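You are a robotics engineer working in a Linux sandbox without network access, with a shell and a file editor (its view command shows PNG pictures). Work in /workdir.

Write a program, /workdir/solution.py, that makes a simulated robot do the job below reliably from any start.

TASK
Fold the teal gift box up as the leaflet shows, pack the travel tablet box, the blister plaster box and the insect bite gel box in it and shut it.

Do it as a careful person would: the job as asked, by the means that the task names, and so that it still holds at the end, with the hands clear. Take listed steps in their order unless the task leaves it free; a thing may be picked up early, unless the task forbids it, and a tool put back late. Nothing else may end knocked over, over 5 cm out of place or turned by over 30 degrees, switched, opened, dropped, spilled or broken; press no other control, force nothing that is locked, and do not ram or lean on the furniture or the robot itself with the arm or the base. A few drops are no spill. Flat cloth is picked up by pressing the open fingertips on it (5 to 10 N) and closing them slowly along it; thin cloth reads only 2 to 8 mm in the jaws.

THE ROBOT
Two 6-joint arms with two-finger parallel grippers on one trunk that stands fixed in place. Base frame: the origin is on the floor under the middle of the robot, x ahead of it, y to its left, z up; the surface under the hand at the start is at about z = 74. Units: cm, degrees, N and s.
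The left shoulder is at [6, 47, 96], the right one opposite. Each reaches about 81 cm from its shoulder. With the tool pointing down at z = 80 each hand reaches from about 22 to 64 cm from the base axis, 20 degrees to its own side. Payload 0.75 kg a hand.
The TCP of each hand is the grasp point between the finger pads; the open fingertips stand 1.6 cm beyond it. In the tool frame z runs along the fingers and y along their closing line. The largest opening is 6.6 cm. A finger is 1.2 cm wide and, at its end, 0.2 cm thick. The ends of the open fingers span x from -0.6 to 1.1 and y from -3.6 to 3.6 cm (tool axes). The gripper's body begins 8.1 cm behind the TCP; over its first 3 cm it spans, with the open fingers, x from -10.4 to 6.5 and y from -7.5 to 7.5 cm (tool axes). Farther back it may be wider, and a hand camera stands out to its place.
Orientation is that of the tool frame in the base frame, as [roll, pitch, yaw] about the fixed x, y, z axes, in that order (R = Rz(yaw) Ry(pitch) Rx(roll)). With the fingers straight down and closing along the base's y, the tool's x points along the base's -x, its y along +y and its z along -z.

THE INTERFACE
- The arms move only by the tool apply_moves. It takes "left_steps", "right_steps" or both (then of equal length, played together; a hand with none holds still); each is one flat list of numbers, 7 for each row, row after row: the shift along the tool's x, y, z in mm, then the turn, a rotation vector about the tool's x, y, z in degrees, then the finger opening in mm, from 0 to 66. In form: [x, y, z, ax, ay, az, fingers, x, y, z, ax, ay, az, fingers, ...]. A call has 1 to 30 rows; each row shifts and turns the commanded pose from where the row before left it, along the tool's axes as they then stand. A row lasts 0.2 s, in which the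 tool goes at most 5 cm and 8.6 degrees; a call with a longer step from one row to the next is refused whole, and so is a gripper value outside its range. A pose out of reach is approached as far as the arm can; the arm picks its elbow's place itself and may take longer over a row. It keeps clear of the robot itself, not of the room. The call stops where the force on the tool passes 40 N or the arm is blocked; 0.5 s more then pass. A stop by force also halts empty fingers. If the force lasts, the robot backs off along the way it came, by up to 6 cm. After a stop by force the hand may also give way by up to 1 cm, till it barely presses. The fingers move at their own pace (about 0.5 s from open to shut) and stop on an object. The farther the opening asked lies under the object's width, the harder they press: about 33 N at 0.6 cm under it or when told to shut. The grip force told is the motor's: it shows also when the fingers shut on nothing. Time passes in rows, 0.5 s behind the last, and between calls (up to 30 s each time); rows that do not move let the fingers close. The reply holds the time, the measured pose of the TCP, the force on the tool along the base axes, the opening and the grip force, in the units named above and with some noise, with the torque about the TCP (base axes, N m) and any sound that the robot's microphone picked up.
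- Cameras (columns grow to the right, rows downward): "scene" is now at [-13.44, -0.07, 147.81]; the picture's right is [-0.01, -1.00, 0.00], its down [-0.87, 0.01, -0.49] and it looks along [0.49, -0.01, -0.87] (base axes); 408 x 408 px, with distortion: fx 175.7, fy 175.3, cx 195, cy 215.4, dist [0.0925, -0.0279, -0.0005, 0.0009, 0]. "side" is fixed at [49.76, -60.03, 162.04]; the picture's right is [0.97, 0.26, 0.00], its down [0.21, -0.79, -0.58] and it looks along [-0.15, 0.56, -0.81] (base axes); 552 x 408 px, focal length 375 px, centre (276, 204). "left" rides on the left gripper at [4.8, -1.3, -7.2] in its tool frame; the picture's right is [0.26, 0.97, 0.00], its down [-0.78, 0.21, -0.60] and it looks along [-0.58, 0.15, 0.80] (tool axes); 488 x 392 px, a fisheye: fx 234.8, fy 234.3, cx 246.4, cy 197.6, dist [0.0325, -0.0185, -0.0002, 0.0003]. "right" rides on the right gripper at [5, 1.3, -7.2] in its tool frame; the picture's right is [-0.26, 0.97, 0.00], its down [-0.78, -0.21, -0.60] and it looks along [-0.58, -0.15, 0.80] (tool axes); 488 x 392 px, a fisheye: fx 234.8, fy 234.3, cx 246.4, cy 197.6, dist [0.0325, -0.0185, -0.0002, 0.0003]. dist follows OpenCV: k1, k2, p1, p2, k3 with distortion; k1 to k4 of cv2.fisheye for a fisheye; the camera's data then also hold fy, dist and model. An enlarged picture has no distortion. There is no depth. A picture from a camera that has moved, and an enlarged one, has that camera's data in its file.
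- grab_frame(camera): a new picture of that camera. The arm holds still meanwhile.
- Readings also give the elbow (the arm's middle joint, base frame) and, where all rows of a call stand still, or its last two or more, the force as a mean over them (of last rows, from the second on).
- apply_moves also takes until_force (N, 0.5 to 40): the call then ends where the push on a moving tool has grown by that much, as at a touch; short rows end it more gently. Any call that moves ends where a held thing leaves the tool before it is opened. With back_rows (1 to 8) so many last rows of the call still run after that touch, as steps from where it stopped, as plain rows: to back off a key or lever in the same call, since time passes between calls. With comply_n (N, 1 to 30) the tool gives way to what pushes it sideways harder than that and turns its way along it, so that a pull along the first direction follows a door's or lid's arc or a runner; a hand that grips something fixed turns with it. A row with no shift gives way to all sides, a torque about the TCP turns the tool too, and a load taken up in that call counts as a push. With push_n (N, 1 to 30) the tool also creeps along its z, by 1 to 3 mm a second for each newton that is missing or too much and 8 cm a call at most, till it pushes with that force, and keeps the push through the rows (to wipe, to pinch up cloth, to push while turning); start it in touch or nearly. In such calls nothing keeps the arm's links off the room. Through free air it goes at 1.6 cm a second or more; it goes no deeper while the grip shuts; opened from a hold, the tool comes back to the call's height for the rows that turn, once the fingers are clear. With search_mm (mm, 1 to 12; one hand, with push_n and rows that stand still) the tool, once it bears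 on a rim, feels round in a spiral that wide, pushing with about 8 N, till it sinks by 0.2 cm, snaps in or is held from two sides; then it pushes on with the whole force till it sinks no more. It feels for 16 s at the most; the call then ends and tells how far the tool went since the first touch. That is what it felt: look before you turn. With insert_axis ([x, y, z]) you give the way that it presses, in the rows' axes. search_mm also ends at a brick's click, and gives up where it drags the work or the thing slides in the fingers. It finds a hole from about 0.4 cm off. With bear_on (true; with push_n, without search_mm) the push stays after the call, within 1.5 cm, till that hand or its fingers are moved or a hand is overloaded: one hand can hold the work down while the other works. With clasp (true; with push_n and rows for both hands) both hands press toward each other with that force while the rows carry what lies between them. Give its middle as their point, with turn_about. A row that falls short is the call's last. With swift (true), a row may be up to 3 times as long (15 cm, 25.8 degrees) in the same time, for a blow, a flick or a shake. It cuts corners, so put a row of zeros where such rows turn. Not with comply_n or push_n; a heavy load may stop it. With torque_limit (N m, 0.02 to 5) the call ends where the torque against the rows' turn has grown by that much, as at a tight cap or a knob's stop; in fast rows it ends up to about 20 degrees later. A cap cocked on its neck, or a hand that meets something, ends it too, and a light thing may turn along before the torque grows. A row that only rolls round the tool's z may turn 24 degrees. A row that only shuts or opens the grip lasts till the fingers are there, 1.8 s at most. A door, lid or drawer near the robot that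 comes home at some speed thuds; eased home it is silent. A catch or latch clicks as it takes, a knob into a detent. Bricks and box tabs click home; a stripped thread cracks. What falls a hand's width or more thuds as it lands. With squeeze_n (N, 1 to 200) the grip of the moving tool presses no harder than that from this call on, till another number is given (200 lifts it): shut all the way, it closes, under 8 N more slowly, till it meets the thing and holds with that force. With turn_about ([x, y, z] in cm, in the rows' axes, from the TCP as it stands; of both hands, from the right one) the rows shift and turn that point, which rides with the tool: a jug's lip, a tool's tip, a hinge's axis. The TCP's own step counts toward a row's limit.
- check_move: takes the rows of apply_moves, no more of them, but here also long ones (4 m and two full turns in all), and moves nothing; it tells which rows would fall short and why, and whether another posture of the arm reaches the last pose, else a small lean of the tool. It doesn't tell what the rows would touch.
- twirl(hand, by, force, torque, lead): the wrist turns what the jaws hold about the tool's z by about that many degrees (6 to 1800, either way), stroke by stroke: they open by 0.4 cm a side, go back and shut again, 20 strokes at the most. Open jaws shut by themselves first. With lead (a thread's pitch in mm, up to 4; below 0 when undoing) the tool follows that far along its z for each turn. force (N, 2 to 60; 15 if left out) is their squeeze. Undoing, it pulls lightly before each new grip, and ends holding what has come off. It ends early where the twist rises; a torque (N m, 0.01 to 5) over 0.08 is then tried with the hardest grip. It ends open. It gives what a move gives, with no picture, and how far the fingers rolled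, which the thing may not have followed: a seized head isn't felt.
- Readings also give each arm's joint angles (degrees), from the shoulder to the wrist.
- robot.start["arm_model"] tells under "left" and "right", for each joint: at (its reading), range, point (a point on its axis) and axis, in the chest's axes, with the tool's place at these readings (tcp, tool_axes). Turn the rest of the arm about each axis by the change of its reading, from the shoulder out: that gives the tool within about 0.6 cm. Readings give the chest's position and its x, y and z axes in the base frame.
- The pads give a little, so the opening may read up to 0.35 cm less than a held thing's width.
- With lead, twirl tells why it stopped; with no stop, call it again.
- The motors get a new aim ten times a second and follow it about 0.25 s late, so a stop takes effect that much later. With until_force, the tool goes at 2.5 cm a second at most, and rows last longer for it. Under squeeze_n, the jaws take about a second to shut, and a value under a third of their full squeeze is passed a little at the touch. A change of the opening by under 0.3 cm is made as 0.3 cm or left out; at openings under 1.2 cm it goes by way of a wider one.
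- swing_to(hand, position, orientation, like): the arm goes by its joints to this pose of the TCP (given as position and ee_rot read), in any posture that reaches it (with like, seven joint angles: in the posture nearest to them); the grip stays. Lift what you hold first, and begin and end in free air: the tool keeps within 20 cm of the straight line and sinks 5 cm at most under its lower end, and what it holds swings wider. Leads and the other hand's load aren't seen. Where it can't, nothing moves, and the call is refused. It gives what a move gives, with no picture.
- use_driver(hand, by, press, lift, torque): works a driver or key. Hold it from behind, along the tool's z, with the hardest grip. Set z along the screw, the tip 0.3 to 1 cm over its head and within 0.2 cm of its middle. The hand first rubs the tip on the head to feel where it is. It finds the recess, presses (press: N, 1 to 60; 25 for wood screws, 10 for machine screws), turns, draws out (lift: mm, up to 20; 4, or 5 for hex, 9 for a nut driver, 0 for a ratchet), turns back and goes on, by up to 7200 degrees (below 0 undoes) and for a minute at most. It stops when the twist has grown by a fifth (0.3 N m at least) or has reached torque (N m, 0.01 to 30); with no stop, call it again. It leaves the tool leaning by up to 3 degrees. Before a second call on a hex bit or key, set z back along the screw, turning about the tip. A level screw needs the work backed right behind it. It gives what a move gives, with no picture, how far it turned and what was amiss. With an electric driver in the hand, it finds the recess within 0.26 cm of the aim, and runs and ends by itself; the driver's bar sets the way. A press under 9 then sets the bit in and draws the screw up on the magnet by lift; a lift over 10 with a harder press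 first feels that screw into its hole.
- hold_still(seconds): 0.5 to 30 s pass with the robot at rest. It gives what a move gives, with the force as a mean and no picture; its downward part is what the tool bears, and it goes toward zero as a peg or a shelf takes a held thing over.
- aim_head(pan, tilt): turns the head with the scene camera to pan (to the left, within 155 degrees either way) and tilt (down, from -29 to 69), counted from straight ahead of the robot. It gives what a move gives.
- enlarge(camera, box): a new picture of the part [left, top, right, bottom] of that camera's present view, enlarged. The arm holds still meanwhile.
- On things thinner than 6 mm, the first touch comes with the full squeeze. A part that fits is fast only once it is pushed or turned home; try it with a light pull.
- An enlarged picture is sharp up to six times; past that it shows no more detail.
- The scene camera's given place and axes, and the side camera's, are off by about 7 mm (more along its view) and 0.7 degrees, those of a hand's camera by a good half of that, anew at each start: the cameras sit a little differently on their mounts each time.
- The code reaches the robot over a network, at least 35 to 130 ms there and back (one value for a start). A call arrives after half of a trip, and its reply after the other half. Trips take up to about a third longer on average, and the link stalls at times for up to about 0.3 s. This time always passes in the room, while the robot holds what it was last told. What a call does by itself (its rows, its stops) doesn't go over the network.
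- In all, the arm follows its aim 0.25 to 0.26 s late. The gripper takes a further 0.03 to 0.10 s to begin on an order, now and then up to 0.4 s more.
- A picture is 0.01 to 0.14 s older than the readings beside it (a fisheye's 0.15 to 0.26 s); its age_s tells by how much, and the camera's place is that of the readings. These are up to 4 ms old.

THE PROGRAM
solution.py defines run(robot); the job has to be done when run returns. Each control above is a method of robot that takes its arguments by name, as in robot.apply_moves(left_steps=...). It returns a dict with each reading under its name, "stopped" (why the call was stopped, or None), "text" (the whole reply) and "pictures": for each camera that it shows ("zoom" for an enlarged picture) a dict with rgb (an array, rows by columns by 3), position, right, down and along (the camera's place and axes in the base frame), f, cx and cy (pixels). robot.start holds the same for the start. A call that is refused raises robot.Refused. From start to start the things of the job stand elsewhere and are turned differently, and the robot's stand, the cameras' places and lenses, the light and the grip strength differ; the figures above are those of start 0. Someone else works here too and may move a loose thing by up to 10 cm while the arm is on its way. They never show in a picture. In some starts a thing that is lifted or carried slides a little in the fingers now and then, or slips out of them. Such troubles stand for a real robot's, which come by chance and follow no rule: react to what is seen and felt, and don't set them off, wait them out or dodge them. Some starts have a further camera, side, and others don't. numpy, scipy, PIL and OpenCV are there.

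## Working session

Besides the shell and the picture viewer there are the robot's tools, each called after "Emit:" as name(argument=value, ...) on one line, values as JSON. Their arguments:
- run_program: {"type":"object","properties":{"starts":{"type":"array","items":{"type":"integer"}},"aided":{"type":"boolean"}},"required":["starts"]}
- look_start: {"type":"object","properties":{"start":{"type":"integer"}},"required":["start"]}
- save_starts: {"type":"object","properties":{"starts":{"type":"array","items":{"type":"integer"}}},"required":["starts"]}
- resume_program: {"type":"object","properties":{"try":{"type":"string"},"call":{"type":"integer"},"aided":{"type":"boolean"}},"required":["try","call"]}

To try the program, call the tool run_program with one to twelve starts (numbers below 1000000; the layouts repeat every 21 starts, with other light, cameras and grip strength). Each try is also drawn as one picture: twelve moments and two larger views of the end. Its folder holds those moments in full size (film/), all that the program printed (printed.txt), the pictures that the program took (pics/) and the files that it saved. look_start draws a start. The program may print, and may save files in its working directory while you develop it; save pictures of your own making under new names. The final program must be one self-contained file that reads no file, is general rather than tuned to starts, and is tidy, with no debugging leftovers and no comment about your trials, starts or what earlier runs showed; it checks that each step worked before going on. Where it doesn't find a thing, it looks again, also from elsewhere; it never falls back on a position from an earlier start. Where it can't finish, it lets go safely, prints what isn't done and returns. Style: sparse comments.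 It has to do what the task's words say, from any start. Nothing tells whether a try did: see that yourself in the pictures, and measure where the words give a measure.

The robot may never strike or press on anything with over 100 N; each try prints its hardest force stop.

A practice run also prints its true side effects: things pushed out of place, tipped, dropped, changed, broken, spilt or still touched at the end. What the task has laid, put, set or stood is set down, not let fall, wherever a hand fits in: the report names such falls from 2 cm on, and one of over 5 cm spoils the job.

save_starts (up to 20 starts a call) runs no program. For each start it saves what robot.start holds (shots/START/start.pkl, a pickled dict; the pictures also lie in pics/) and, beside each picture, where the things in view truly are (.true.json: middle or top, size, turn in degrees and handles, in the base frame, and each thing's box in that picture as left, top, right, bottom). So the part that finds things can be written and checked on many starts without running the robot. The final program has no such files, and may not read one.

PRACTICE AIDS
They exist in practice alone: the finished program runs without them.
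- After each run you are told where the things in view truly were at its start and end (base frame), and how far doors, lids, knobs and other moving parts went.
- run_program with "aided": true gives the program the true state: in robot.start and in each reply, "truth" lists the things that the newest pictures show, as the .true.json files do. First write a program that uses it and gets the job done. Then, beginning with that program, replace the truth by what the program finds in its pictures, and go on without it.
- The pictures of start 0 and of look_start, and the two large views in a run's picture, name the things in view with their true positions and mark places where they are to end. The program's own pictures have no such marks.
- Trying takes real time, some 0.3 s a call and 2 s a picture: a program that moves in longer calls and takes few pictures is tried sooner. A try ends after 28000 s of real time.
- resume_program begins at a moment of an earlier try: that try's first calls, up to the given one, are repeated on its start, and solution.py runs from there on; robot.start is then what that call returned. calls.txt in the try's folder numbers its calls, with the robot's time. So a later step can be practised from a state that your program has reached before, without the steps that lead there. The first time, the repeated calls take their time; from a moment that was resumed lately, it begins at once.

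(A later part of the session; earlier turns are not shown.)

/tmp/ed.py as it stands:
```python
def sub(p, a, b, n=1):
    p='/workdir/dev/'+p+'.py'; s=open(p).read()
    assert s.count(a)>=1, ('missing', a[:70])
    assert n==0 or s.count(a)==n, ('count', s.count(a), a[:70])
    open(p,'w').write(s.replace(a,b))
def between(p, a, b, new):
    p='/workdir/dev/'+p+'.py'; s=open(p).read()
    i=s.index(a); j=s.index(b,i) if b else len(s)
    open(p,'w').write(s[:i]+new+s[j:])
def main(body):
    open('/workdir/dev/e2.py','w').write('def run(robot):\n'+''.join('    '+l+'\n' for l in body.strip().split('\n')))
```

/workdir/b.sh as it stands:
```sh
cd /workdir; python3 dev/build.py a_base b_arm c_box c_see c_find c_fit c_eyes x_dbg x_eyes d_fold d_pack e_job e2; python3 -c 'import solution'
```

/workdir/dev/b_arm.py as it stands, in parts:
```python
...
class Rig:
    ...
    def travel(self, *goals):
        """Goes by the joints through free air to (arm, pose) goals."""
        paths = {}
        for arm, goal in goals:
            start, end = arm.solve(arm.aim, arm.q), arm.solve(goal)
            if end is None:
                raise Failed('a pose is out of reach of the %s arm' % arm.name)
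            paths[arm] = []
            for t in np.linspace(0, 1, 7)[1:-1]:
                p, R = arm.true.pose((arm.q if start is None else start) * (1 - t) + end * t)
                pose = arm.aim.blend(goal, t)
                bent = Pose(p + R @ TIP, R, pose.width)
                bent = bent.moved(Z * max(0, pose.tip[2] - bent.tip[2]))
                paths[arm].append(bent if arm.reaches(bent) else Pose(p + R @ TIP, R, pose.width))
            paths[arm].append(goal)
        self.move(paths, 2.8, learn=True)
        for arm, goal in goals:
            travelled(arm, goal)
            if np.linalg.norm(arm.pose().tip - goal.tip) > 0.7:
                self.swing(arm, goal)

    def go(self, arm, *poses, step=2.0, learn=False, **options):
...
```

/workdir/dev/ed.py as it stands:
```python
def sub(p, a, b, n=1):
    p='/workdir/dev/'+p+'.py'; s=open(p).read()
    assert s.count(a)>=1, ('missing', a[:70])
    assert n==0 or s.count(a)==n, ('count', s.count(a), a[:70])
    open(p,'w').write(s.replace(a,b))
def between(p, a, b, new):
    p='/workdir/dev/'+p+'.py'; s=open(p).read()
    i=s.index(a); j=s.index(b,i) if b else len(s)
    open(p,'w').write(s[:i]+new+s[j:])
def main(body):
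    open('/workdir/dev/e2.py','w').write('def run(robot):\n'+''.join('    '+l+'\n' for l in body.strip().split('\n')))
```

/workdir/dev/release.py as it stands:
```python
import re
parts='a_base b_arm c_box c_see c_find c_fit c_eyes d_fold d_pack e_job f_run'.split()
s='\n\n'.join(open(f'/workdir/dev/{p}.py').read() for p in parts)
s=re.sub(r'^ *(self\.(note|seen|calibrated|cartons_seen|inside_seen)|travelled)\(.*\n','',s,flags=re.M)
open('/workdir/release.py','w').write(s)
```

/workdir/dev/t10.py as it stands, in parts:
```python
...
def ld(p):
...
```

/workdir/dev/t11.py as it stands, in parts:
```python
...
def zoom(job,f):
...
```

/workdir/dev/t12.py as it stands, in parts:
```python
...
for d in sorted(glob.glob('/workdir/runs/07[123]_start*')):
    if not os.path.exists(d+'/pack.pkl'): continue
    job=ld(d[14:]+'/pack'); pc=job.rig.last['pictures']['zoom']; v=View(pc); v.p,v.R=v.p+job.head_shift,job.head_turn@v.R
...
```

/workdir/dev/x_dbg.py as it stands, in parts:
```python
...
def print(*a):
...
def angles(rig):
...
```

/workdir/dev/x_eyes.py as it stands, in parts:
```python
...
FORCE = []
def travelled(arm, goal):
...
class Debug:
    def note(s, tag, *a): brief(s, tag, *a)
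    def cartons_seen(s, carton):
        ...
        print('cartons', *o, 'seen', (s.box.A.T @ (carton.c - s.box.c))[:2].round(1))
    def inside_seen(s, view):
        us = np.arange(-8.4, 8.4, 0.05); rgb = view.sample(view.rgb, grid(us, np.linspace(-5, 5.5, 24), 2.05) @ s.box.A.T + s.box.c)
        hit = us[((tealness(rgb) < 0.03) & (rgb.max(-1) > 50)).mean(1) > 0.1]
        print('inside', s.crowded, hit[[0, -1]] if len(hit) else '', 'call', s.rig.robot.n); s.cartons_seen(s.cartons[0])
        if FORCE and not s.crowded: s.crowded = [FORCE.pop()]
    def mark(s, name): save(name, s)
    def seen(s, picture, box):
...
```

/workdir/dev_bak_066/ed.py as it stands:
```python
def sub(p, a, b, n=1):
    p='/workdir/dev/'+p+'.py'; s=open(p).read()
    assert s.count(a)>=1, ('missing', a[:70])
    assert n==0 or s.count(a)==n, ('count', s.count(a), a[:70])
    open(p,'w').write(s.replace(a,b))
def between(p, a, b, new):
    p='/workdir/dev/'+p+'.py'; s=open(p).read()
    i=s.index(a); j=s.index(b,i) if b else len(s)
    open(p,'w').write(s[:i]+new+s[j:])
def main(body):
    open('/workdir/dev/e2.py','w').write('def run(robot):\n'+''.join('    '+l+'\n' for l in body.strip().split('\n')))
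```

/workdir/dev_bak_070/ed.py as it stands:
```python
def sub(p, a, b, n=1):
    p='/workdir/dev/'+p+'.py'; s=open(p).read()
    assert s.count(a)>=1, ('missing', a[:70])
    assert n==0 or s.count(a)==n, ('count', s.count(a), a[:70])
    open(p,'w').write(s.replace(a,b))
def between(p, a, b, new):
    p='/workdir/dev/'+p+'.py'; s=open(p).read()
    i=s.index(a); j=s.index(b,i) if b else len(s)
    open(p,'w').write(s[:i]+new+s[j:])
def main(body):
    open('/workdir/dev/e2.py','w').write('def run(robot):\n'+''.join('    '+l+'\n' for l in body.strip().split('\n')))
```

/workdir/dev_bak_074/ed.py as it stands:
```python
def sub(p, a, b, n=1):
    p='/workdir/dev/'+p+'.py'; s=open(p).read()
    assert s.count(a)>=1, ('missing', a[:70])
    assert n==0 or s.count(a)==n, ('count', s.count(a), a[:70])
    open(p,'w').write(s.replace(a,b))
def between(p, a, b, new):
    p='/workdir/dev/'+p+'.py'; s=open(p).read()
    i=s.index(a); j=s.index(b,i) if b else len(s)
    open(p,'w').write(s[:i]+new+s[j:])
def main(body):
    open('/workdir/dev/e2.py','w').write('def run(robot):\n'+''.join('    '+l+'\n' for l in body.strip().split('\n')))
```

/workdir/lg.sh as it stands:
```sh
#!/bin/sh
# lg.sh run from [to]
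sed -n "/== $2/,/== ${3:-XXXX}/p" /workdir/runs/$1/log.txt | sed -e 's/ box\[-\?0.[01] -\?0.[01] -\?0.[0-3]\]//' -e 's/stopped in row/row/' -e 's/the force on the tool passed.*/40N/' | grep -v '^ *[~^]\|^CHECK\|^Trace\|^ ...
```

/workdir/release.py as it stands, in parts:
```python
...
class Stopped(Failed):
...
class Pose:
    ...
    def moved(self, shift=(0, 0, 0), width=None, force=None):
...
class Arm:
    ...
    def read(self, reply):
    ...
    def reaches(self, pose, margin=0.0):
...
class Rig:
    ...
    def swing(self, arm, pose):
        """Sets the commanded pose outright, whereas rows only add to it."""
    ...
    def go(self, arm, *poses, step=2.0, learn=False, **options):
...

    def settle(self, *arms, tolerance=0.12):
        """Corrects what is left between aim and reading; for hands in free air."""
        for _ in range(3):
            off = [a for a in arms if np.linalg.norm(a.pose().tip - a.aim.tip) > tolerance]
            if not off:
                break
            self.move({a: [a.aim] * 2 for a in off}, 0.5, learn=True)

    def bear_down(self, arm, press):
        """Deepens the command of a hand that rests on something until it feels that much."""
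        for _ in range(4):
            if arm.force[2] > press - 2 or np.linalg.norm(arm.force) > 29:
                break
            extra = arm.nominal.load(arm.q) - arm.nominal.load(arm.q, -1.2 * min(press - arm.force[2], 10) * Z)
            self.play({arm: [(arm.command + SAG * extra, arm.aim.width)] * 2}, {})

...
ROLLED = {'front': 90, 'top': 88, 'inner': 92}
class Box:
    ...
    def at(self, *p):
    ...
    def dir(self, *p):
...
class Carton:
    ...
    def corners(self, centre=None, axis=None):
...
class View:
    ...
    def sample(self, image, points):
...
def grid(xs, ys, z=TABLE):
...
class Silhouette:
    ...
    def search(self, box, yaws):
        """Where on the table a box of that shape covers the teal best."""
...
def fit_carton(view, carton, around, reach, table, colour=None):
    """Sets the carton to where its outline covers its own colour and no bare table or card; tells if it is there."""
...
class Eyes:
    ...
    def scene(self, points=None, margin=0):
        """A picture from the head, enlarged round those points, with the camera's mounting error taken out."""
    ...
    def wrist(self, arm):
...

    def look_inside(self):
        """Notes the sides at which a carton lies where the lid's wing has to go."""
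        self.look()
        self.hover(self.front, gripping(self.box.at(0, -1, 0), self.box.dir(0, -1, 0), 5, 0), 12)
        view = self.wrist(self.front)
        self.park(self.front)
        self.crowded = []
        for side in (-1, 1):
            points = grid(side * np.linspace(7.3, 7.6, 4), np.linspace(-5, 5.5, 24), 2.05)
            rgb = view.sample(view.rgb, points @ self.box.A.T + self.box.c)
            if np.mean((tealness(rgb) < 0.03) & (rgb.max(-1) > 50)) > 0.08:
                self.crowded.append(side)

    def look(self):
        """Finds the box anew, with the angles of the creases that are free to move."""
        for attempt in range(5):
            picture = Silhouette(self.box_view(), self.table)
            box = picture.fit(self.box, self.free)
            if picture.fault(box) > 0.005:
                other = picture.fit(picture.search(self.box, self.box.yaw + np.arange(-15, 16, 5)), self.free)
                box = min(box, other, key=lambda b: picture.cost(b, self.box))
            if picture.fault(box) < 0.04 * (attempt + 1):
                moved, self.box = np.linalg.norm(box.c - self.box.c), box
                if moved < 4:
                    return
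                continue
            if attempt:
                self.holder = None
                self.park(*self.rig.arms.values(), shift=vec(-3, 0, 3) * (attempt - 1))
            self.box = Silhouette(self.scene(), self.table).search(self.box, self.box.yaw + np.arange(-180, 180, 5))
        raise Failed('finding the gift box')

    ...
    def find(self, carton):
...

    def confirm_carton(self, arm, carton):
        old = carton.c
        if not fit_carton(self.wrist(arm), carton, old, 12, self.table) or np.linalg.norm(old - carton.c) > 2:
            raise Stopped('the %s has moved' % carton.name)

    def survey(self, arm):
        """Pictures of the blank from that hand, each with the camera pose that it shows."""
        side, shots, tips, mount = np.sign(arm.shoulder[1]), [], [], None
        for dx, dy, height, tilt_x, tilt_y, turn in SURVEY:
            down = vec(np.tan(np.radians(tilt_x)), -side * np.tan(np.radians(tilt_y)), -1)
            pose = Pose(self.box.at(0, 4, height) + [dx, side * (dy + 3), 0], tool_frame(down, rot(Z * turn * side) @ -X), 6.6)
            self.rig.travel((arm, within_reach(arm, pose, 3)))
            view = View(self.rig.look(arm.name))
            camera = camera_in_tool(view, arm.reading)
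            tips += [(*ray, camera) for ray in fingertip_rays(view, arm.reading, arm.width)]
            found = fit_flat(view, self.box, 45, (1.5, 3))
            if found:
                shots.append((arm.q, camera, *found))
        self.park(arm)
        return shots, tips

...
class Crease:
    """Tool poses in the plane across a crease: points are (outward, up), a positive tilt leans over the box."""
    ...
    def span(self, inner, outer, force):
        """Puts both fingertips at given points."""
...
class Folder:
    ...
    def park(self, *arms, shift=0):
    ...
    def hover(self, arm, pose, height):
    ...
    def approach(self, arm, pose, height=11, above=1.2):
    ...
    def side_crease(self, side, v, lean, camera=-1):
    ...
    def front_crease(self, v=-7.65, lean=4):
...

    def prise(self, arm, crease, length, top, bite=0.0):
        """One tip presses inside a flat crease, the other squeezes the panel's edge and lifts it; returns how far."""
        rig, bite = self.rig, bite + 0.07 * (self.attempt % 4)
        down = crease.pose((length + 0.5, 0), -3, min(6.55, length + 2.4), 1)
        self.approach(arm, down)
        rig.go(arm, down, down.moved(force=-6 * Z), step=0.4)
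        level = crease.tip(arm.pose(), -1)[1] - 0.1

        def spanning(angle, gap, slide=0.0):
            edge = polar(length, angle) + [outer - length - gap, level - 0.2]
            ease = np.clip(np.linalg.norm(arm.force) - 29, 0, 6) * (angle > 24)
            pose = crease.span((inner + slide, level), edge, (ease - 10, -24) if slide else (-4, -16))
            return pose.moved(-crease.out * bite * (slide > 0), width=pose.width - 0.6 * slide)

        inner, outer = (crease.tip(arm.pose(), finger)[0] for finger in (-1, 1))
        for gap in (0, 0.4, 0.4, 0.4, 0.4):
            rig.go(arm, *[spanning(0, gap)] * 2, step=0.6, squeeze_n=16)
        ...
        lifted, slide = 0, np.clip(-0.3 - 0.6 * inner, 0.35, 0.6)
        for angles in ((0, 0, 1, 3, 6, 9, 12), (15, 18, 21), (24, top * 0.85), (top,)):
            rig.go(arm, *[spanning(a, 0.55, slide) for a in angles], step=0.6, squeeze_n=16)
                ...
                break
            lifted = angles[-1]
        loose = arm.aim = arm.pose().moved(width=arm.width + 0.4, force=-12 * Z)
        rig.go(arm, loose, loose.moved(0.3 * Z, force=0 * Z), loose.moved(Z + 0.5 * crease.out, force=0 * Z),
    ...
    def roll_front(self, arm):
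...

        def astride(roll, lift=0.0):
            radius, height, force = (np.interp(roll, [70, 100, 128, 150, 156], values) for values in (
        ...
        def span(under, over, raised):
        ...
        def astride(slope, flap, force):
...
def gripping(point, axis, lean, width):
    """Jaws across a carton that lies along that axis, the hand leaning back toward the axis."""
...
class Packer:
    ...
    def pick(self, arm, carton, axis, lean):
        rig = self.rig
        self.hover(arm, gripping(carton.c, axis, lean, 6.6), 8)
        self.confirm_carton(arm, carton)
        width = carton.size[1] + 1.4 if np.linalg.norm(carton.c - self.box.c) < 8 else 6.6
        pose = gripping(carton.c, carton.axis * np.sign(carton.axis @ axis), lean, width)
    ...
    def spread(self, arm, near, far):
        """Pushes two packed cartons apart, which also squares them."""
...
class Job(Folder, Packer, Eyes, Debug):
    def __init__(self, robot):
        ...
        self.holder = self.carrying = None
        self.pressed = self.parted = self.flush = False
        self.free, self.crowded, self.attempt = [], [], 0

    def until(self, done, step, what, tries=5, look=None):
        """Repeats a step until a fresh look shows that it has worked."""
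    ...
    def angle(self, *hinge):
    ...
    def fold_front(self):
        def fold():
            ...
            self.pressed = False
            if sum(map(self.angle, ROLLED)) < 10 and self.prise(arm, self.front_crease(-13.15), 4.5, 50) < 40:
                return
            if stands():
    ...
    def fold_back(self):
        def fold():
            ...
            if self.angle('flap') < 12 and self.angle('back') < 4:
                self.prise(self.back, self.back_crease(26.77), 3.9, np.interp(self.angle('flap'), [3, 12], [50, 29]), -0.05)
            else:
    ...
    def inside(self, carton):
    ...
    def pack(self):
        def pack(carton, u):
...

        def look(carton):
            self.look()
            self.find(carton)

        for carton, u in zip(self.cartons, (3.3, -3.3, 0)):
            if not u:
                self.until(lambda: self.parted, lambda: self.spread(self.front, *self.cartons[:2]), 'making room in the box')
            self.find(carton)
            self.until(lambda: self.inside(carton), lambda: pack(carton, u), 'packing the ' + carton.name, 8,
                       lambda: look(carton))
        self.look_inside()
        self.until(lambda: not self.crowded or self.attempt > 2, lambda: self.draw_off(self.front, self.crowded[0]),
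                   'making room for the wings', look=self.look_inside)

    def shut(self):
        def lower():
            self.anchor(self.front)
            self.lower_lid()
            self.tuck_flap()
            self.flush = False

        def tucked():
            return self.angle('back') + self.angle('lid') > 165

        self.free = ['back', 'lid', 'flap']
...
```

```bash
cd /workdir; cat > dev/an7.py <<'EOF'
import re,glob,sys,numpy as np
for d in sorted(glob.glob('/workdir/runs/'+sys.argv[1]+'_start*')):
    t=open(d+'/log.txt').read()
    if '== fold_front' not in t: continue
    t=t.split('== fold_front')[1].split('==')[0]; A={'IW':0,'WT':0,'FW':0}; o=[]
    for l in t.split('\n'):
        if l.startswith('look'): continue
        for k,v in re.findall(r'(IW|WT|FW)=(-?\d+)',l): A[k]=int(v)
        F=re.search(r'F=\[(.*?)\]',l); F=np.linalg.norm([float(x) for x in F[1].split()]) if F else 0
        k=l.split(' ')[0]
        if k=='prised' and A['IW']>20: o.append('p%d+%d@%.0f'%(A['WT'],A['IW'],F))
        if k=='feel': o.append('rest%d f%s'%(A['IW'],l.split()[1]))
        if k in('raised','tucked'): o.append('%s%d+%d'%(k[0],A['WT'],A['IW']))
        if k=='STOP': o.append('STOP')
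        if 'click' in l: o.append('click%d+%d'%(A['WT'],A['IW']))
    print(d[14:].replace('start',''),*o[:14])
EOF
python3 dev/an7.py '07[348]'; grep -h drawn runs/078*/log.txt | head -6
```

```text
073_10 p11+29@35 p11+37@38 rest13 f0.40 r58+37 t97+59 click81+99
073_13 p12+29@34 p12+37@34 rest11 f0.24 r56+37 t97+57 click80+100
073_14 p11+30@36 p11+38@38 rest13 f0.26 r64+35 t97+56 click81+100
073_15 p12+28@35 p12+35@37 rest12 f0.15 r59+40 t97+58 click81+100
073_18 p10+31@33 p10+38@35 rest13 f0.06 r66+36 t97+59 click80+100
073_19 p11+30@37 p11+37@37 rest13 f0.32 r56+38 STOP STOP STOP STOP STOP STOP STOP STOP STOP STOP
073_20 p10+31@37 p10+39@39 rest14 f-0.06 r68+36 t97+57 click80+100
073_22 p10+32@38 STOP p3+26@33 p4+33@36 STOP rest21 f0.44 r55+52 t97+57 click80+100
073_28 p14+26@32 p14+34@36 rest11 f0.22 r61+34 t97+53 STOP t86+70 click80+100
073_6 p12+30@32 p12+37@37 rest13 f-0.07 r67+34 t98+54 STOP t91+67 click79+102
073_8 p12+30@34 p12+37@39 rest13 f0.11 r56+39 t97+57 click81+100
074_16 p13+27@34 p13+34@36 rest11 f0.04 r68+32 t97+51 STOP t87+71 click80+100
074_19 p11+31@36 p11+38@37 rest13 f0.36 r66+36 t98+51
074_21 p11+30@37 p11+38@38 rest13 f0.34 r70+33 t97+60 click81+100
074_23 p12+29@36 p12+36@36 rest12 f0.21 r56+36 t98+52 STOP t96+62 click80+100
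074_24 p11+32@34 p11+38@34 rest14 f0.22 r61+38 t97+56 click80+101
074_25 p12+29@33 p12+37@37 rest13 f0.30 r68+35 t97+57 STOP t75+83 click80+100
074_26 p10+31@36 p10+38@38 rest14 f0.11 r54+40 t97+57 click80+100
074_30 p11+30@38 p11+38@41 rest13 f-0.27 r0+13 t0+13 STOP rest13 f-0.31 r0+13 t0+13 STOP rest13 f-0.20 r0+13 STOP rest13 f-0.26
074_32 p11+31@34 p11+38@36 rest13 f0.27 r52+39 t98+56 click80+101
074_33 p11+31@37 p11+38@39 rest12 f0.15 r60+35 t97+55 click80+100
074_37 p11+30@32 p11+37@34 rest13 f0.11 r63+38 t97+54 click80+101
074_38 p11+30@35 p11+38@22 rest14 f0.24 r64+35 t97+55 click81+99
078_1004 p11+30@36 p11+37@35 rest14 f0.37 r55+36 t97+53 click81+100
078_1020 p11+31@36 p10+38@39 rest12 f0.13 r60+39 t97+60 click80+100
078_1024 p11+30@33 p11+36@34 rest13 f-0.00 r70+34 t97+56 click80+100
078_1029 p14+26@40 STOP p6+27@32 p10+43@39 p10+55@38 rest24 f0.65 r11+107 t10+140 STOP t30+125 t43+114 t43+114 t43+114 t42+115
078_1034 p12+29@34 p12+36@37 rest11 f-0.02 r62+36 t98+58 click80+101
078_1044 p11+30@35 p10+37@36 rest13 f0.17 r63+37 t97+59 click80+101
078_1049 p12+29@33 p12+37@37 rest13 f0.23 r62+34 t97+58 click80+100
078_1054 p10+31@33 p10+38@37 rest14 f0.33 r68+36 t97+57 click81+100
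078_19 p12+30@34 p12+37@38 rest13 f0.25 r61+37 t97+59 click82+99
078_24 p11+30@35 p11+38@32 rest13 f0.18 r60+39 t98+59 click80+100
078_25 p11+31@35 p11+38@32 rest12 f0.22 r65+36 t98+56 STOP t81+76 click80+100
078_30 p10+31@36 p10+38@37 rest14 f0.19 r59+37 t98+58 click80+100
drawn    BW=30 box[1.9 0.0 0.2] F=[ 4 -5 -8] e=[-0.05  0.07 -0.06]
drawn     box[-1.7 0.1 -0.1] F=[ 1 -2 -8] e=[ 0.06 -0.02 -0.22]
drawn     box[1.6 -0.2 0.4] F=[ 1  0 -7] e=[-0.08  0.12  0.41]
drawn     box[-2.1 -0.0 0.3] F=[  6 -11  -6] e=[-0.03 -0.06  0.14]
drawn     box[1.7 -0.1 0.4] F=[ 16 -19  -6] e=[-0.04  0.31  0.48]
drawn     box[-1.7 0.2 0.8] F=[-1  2 -8] e=[0.06 0.07 0.03]
```

```bash
cd /workdir; python3 - <<'EOF'
import re,glob,cv2,numpy as np
ims=[]
for s in (1054,24,1034):
    d=f'runs/078_start{s}'; n=int(re.search(r'inside.*call (\d+)',open(d+'/log.txt').read())[1])
    f=max((f for f in glob.glob(d+'/pics/*_left.png') if int(f.split('/')[-1].split('_')[0])<=n),key=lambda f:int(f.split('/')[-1].split('_')[0])); ims.append(cv2.imread(f)[20:392,60:430])
f=sorted(glob.glob('runs/078_start1024/pics/*_zoom.png'))[-1]; ims.append(cv2.resize(cv2.imread(f),(370,372)))
cv2.imwrite('v/a.png',np.hstack(ims))
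EOF
```

```text
(no output)
```

View /workdir/v/a.png

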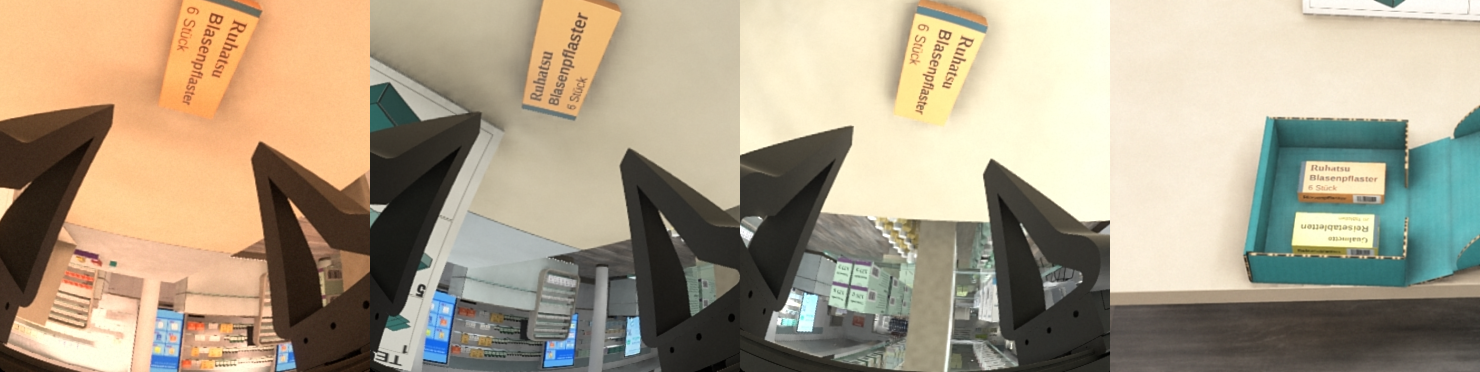

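```bash
cd /workdir; python3 - <<'EOF'
import re,glob,cv2,numpy as np
ims=[]
for s in (1054,24,1034):
    f=sorted(glob.glob(f'runs/078_start{s}/pics/*_left.png'))[-1]; im=cv2.imread(f); ims.append(im[0:300,40:460])
    print(f, [tuple(int(x) for x in im[y,x,::-1]) for y,x in ((60,130),(80,140),(100,150),(60,360),(100,340),(120,330))])
cv2.imwrite('v/a.png',np.hstack(ims))
EOF
```

```text
runs/078_start1054/pics/614_left.png [(49, 32, 22), (70, 91, 64), (45, 57, 38), (30, 42, 30), (51, 66, 52), (54, 74, 57)]
runs/078_start24/pics/567_left.png [(167, 159, 140), (57, 103, 91), (33, 57, 53), (17, 38, 38), (38, 67, 67), (38, 70, 71)]
runs/078_start1034/pics/516_left.png [(242, 232, 204), (74, 130, 118), (46, 81, 72), (70, 156, 153), (53, 91, 89), (54, 92, 92)]
```

View /workdir/v/a.png

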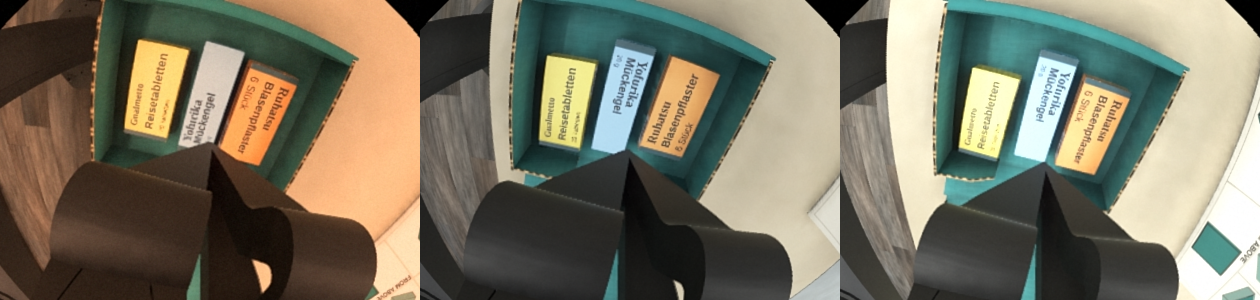

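```bash
cd /workdir; for d in runs/078_start*; do awk '/^==/{s=$2} /^TRAVEL/{ if($3>0.7) print FILENAME, s, $0, "after:", substr(p,1,30)} {p=$0}' $d/log.txt; done | cut -c15-; ./lg.sh 078_start25 fold_sides fold_ears | grep -v 'Trouble\|TRAVEL' | cut -c1-120 | head -60
```

```text
1004/log.txt setup TRAVEL left 0.9 after: look1  ERR[-1.8 0.5 0.5] 
1004/log.txt setup TRAVEL left 0.76 after: TRAVEL left 0.55
1004/log.txt setup TRAVEL left 0.96 after: TRAVEL left 0.76
1004/log.txt setup TRAVEL left 1.11 after: TRAVEL left 0.96
1020/log.txt pack TRAVEL left 0.79 after: spread    F=[-15  18   3] e=[0
1020/log.txt pack TRAVEL right 0.9 after: picked w=2.92 g=9.1  F=[14  3 
1029/log.txt fold_front TRAVEL left 0.88 after: held      F=[-2 -8 26] e=[-0.2
1044/log.txt setup TRAVEL left 1.01 after: look1  ERR[0.3 0.1 -0.2] mv[0.
1044/log.txt setup TRAVEL left 0.9 after: TRAVEL left 1.01
1044/log.txt setup TRAVEL left 0.71 after: TRAVEL left 0.57
1044/log.txt setup TRAVEL left 1.06 after: TRAVEL left 0.71
1054/log.txt fold_front TRAVEL left 0.74 after: prised   IW=38 (-0.14,0.40)(2.
19/log.txt pack TRAVEL left 0.85 after: == pack
25/log.txt make_room TRAVEL left 1.06 after: put       F=[-9  4  5] e=[ 0.1
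25/log.txt fold_sides TRAVEL right 0.71 after: prised   LS=20 box[0.2 0.2 -1.
== fold_sides
look7 e--=-8/0 
held      F=[ 2 -2 22] e=[-0.09 -0.13 -0.22]
close     (-1.48,0.38)(4.89,0.19) w=6.24 g=7 F=[25 12  2]
prised   LS=12 (-0.36,0.38)(4.75,1.13) w=5.02 g=2 F=[27 13  1]
prised   LS=20 box[0.2 0.2 -1.2] (-0.40,0.41)(4.53,1.84) w=4.99 g=1 F=[25  9  3]
look8 s-=6/4 e--=-8/0 mv[0.3 0.1 -1.2] 
held     LS=4 F=[ 2 -2 24] e=[ 0.18 -0.06 -0.21]
close    LS=4 (-1.47,0.34)(4.80,0.16) w=6.14 g=8 F=[10  6  3]
STOP row 6 (left hand): 40N
look9 e--=-8/0 mv[0.5 0.2 -1.5] 
held      F=[  9 -11  23] e=[ 0.4   0.1  -0.19]
close    LS=7 (-1.70,0.39)(4.85,0.20) w=6.41 g=6 F=[28 14  1]
prised   LS=19 box[0.2 0.2 -1.5] (-0.79,0.41)(4.65,1.21) w=5.35 g=9 F=[28 11  3]
prised   LS=28 box[0.2 0.2 -1.5] (-0.86,0.39)(4.34,1.90) w=5.28 g=9 F=[27 10  4]
prised   LS=33 box[0.2 0.2 -1.5] (-0.88,0.43)(4.18,2.29) w=5.26 g=8 F=[26 11  4]
prised   LS=38 box[0.2 0.2 -1.7] (-0.76,0.46)(4.00,2.68) w=5.11 g=8 F=[26  9  2]
look10 s-=16/14 e--=-7/0 mv[0.4 0.2 -1.8] 
feel -0.15 LS=16 box[-0.3 0.0 0.2]
pushed   LS=138 lbe=-5 lfe=-5 (-8.86,3.40)(-2.67,2.93) w=6.07 g=5 F=[22  7 -2]
prebear 147 LS=156 lbe=-61 lfe=-61 (-9.40,2.21)(-3.39,1.89) w=5.88 g=0 F=[ 6  0 16]
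bear 147 LS=158 lbe=-62 lfe=-70 (-9.46,2.01)(-3.44,1.74) w=5.88 g=1 F=[ 6 -2 26]
look11 s-=91 e--=-7/-35 e-+=-33 
look12 e--=-7/-35 e++=5/0 mv[-0.4 -0.0 4.8] 
held     LS=91 lbe=-32 lfe=-35 F=[-2 -2 19] e=[-0.07 -0.16 -0.19]
close     (-1.04,0.44)(4.80,0.22) w=5.71 g=6 F=[-9 -5 14]
prised   RS=12 (-0.24,0.41)(4.66,1.18) w=4.82 g=6 F=[-16 -11  20]
prised   RS=21 (-0.26,0.41)(4.45,1.90) w=4.8 g=6 F=[-17 -10  21]
prised   RS=37 (-0.34,0.45)(3.79,3.04) w=4.73 g=4 F=[-18 -12  20]
prised   RS=17 (-0.28,0.43)(2.95,3.07) w=4.03 g=0 F=[-18  -8  19]
look13 e--=-7/-35 e++=5/0 
feel 0.58 RS=19
pushed   RS=135 rbe=-1 rfe=-1 (-8.43,3.13)(-2.29,2.70) w=6.02 g=3 F=[-16  -7   6]
prebear 148 RS=149 rbe=-34 rfe=-34 (-8.89,2.35)(-2.81,2.04) w=5.95 g=1 F=[-10  -6  21]
bear 148 RS=160 rbe=-76 rfe=-76 (-8.99,1.63)(-2.86,1.37) w=6.0 g=0 F=[ 5  8 25]
look14 e--=-7/-35 s+=52/92 e+-=-14/-37 e++=-7/-37 fault 0.011
held     RS=92 rbe=-37 rfe=-37 F=[ 13 -12  19] e=[-0.05 -0.4  -0.21]
feel 1.53 
pushed   RS=143 (-9.05,3.13)(-3.00,2.66) w=5.93 g=0 F=[-12  -6   4]
bear 159 RS=158 rbe=-70 rfe=-70 (-9.64,2.04)(-3.57,1.74) w=5.93 g=0 F=[-11  -6  13]
look15 e--=-7/-35 s+=92 e+-=-37 e++=-37 
== fold_ears
```

```bash
cd /workdir/dev && cat > p_tmp.py <<'EOF'
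from ed import *
sub('b_arm','''            travelled(arm, goal)
            if np.linalg.norm(arm.pose().tip - goal.tip) > 0.7:
                self.swing(arm, goal)
''','''            if not self.settle(arm, 0.6, 1):
                travelled(arm, goal)
                self.swing(arm, goal)
''')
between('b_arm','    def settle(','    def bear_down','''    def settle(self, arm, tolerance=0.12, tries=3):
        """Corrects what is left between aim and reading, for a hand in free air; tells whether that worked."""
        while np.linalg.norm(arm.pose().tip - arm.aim.tip) > tolerance:
            if not tries:
                return False
            self.go(arm, arm.aim, arm.aim, step=0.5, learn=True)
            tries -= 1
        return True

''')
sub('d_fold','''    def prise(self, arm, crease, length, top, bite=0.0):
        """One tip presses inside a flat crease, the other squeezes the panel's edge and lifts it; returns how far."""
        rig, bite = self.rig, bite + 0.07 * (self.attempt % 4)
''','''    def prise(self, arm, crease, length, top, bite=0.0, rest=0.0):
        """One tip presses inside a flat crease, the other squeezes the panel's edge and lifts it; returns how far."""
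        rig, bite, ahead = self.rig, bite + 0.07 * (self.attempt % 4), np.interp(rest, [2, 10], [0, 20])
''')
sub('d_fold','''            ease = np.clip(np.linalg.norm(arm.force) - 29, 0, 6) * (angle > 24)
            pose = crease.span((inner + slide, level), edge, (ease - 10, -24) if slide else (-4, -16))
            return pose.moved(-crease.out * bite * (slide > 0), width=pose.width - 0.6 * slide)
''','''            ease = np.interp(np.linalg.norm(arm.force), [29, 36], [0, 0.25]) * (angle > 24)
            pose = crease.span((inner + slide, level), edge, (-10, -24) if slide else (-4, -16))
            return pose.moved(crease.out * (ease - bite) * (slide > 0), width=pose.width - 0.6 * slide)
''')
sub('d_fold','''(24, top * 0.85), (top,)):''','''(24, (top - ahead) * 0.85), (top - ahead,)):''')
sub('d_fold','''            lifted = angles[-1]
''','''            lifted = angles[-1] + ahead
''')
sub('e_job','''3.9, np.interp(self.angle('flap'), [3, 12], [50, 29]), -0.05)''','''3.9, 50, -0.05, self.angle('flap'))''')
sub('e_job','''            if sum(map(self.angle, ROLLED)) < 10 and self.prise(arm, self.front_crease(-13.15), 4.5, 50) < 40:
''','''            rest = sum(map(self.angle, ROLLED))
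            if rest < 10 and self.prise(arm, self.front_crease(-13.15), 4.5, 50, 0, rest) < 42:
''')
between('c_eyes','    def look_inside','    def look(self)','''    def look_inside(self):
        """Measures from above the room between the packed cartons and beside them, where the lid's wings go."""
        self.look()
        self.hover(self.front, gripping(self.box.at(0, 1, 0), self.box.dir(0, -1, 0), 5, 0), 12)
        view = self.wrist(self.front)
        self.park(self.front)
        across, red = np.arange(-8, 8, 0.1), view.rgb[..., 0]
        points = grid(across, np.linspace(-5, 5.5, 24), 2.05) @ self.box.A.T + self.box.c
        tops = view.sample(red, points) > 0.55 * np.percentile(red, 90)
        edges = np.r_[-8.1, across[tops.mean(1) > 0.1], 8.1]
        widths, middles = np.diff(edges), (edges[1:] + edges[:-1]) / 2
        widest = np.argmax(widths - np.abs(middles))
        self.gap, self.gap_width = middles[widest], widths[widest]
        self.crowded = [side for side, width in ((-1, widths[0]), (1, widths[-1])) if width < 0.75]
        self.inside_seen(edges)

    def still_there(self, carton):
        """Whether a carton covers the place in the box where it was set down."""
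        view = self.scene(carton.corners(), 9)
        spots = grid(*[np.linspace(-0.3, 0.3, 12)] * 2, 1.15) * carton.size
        points = carton.c + spots @ np.array([carton.axis, np.cross(Z, carton.axis), Z])
        return np.mean(view.sample(view.rgb[..., 0], points) > 0.5 * self.table.colour[0]) > 0.75

''')
between('d_pack','    def astride(','', '''    def spread(self, arm):
        """Pushes two packed cartons apart with both fingertips, which also squares them."""
        def between(u):
            return Crease(self.box, (u, 0.3), (0, -1), (1, 0), 12, 1).pose((0, 0.9), 0, 5, 0)

        self.approach(arm, between(self.gap), above=2.5)
        self.rig.go(arm, *map(between, (self.gap, -1.55, -1.55, 1.85, 1.85, 0)), step=0.5)
        self.note('spread', arm)

    def draw_off(self, arm, side):
        """Slides a packed carton inward with one fingertip while the other holds the side wall back."""
        crease = self.side_crease(side, 0.3, -25, 1)

        def opened(reach, press):
            return crease.span((-reach, 2.05), (-1.3, 2.6), (0, -press))

        self.approach(arm, opened(2.9, 0), above=4)
        self.rig.go(arm, opened(2.9, 0), opened(2.9, 8), step=0.5)
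        self.note('pressed', arm, crease)
        self.rig.go(arm, *[opened(reach, 8) for reach in np.linspace(2.9, 4.9, 6)], step=0.5)
        self.note('drawn', arm, crease)
''')
sub('d_pack','''        self.hover(arm, gripping(carton.c, axis, lean, 6.6), 8)
        self.confirm_carton(arm, carton)
''','''        for limit in (6, 2):
            self.hover(arm, gripping(carton.c, axis, lean, 6.6), 8)
            if self.confirm_carton(arm, carton, limit) < 2:
                break
''')
between('c_eyes','    def confirm_carton','    def survey','''    def confirm_carton(self, arm, carton, limit=2):
        """Finds a carton with the hand that hovers over it; returns how far it lies from where it was thought to."""
        old = carton.c
        if not fit_carton(self.wrist(arm), carton, old, 12, self.table) or np.linalg.norm(old - carton.c) > limit:
            raise Stopped('the %s has moved' % carton.name)
        return np.linalg.norm(old - carton.c)

''')
between('e_job','        def look(carton):','    def shut(','''        def look(carton):
            self.look()
            if not (self.inside(carton) and self.still_there(carton)):
                self.note('not there')
                self.find(carton)
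            self.cartons_seen(carton)

        def stow(carton, u):
            self.find(carton)
            self.until(lambda: self.inside(carton), lambda: pack(carton, u), 'packing the ' + carton.name, 8,
                       lambda: look(carton))

        near, far, middle = self.cartons
        stow(near, 3.3)
        stow(far, -3.3)
        self.look_inside()
        self.until(lambda: self.gap_width > 4.1, lambda: self.spread(self.front), 'making room in the box',
                   look=self.look_inside)
        stow(middle, self.gap)
        self.look_inside()
        self.until(lambda: not self.crowded or self.attempt > 2, lambda: self.draw_off(self.front, self.crowded[0]),
                   'making room for the wings', look=self.look_inside)

''')
sub('e_job','''        self.pressed = self.parted = self.flush = False
''','''        self.pressed = self.flush = False
        self.gap = self.gap_width = 0
''')
between('x_eyes','    def inside_seen','    def mark(s','''    def inside_seen(s, edges):
        print('inside', s.crowded, edges[[1, -2]], 'gap %.1f %.1f' % (s.gap, s.gap_width)); s.cartons_seen(s.cartons[0])
        if FORCE and not s.crowded and s.inside(s.cartons[2]): s.crowded = [FORCE.pop()]
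''')
EOF
python3 p_tmp.py && sh ../b.sh && sed -i "s/^open('\/workdir\/release.py'/s=s.replace(', Debug)',')')\n&/" release.py && python3 release.py && cat > t17.py <<'EOF'
from t11 import *
for d in sorted(glob.glob('/workdir/runs/078*')):
    if not os.path.exists(d+'/pack.pkl'): continue
    j=ld(d[14:]+'/pack'); a=j.front
    ok=[a.reaches(j.side_crease(s,.3,-25,1).span((-r,2.05),(-1.3,2.6),(0,0)).moved(h*Z),1) for s in (-1,1) for r in (2.9,4.9) for h in (0,4)]
    f=sorted(glob.glob(d+f'/pics/*_{a.name}.png'))[-1]; im=cv2.imread(f)[...,2]
    # head check on the last carton close-up
    n=int(f.split('/')[-1].split('_')[0]); zs=[z for z in sorted(glob.glob(d+'/pics/*_zoom.png')) if int(z.split('/')[-1].split('_')[0])<n]
    v=zoom(j,zs[-1]); o=[]
    for c,u in zip(j.cartons,(4.4,-4.5,0)):
        spots = grid(*[np.linspace(-0.3, 0.3, 12)] * 2, 1.15) * c.size; ax=j.box.dir(0,1,0)
        r=v.sample(v.rgb[...,0],j.box.at(u,.3,0)+spots@np.array([ax,np.cross(Z,ax),Z]))/j.table.colour[0]; o.append('%.2f/%.2f'%(np.mean(r>.5),np.median(r)))
    r=v.sample(v.rgb[...,0],grid(np.linspace(-5,5,9),np.linspace(14,20,5),5)@j.box.A.T+j.box.c)/j.table.colour[0]
    print(d[14:],all(ok),np.percentile(im,[30,50,80,90]),*o,'teal %.2f'%np.percentile(r,90))
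EOF
python3 t17.py
```

```text
078_start1004 True [ 45.  60. 214. 231.] 0.96/1.15 1.00/1.12 0.97/0.91 teal 0.38
078_start1020 True [ 51.  70. 231. 254.] 1.00/1.05 1.00/1.06 0.99/0.91 teal 0.40
078_start1034 True [ 50.  75. 233. 253.] 0.95/1.10 1.00/1.07 1.00/0.95 teal 0.40
078_start1044 True [ 40.  53. 184. 207.] 1.00/1.11 1.00/1.09 1.00/0.95 teal 0.41
078_start1049 True [ 31.  44. 149. 174.] 1.00/1.24 1.00/1.17 1.00/0.89 teal 0.36
078_start1054 True [ 49.  63. 224. 253.] 0.99/1.12 0.98/1.10 0.99/0.94 teal 0.40
078_start19 True [ 39.  53. 188. 215.] 1.00/1.16 1.00/1.12 0.94/0.92 teal 0.39
078_start24 True [ 36.  49. 191. 205.] 1.00/1.15 1.00/1.10 0.96/0.91 teal 0.39
078_start25 True [ 31.  41. 171. 200.] 1.00/1.00 1.00/0.99 0.99/0.94 teal 0.41
078_start30 True [ 33.  44. 168. 181.] 1.00/1.15 1.00/1.11 0.99/0.94 teal 0.40
```

```bash
cd /workdir/dev && cat > p_tmp.py <<'EOF'
from ed import *
sub('c_eyes','points) > 0.5 * self.table.colour[0]) > 0.75','points) > 0.6 * self.table.colour[0]) > 0.72')
EOF
python3 p_tmp.py && sh ../b.sh && cd .. && cp -r dev dev_bak_079
```

```text
(no output)
```

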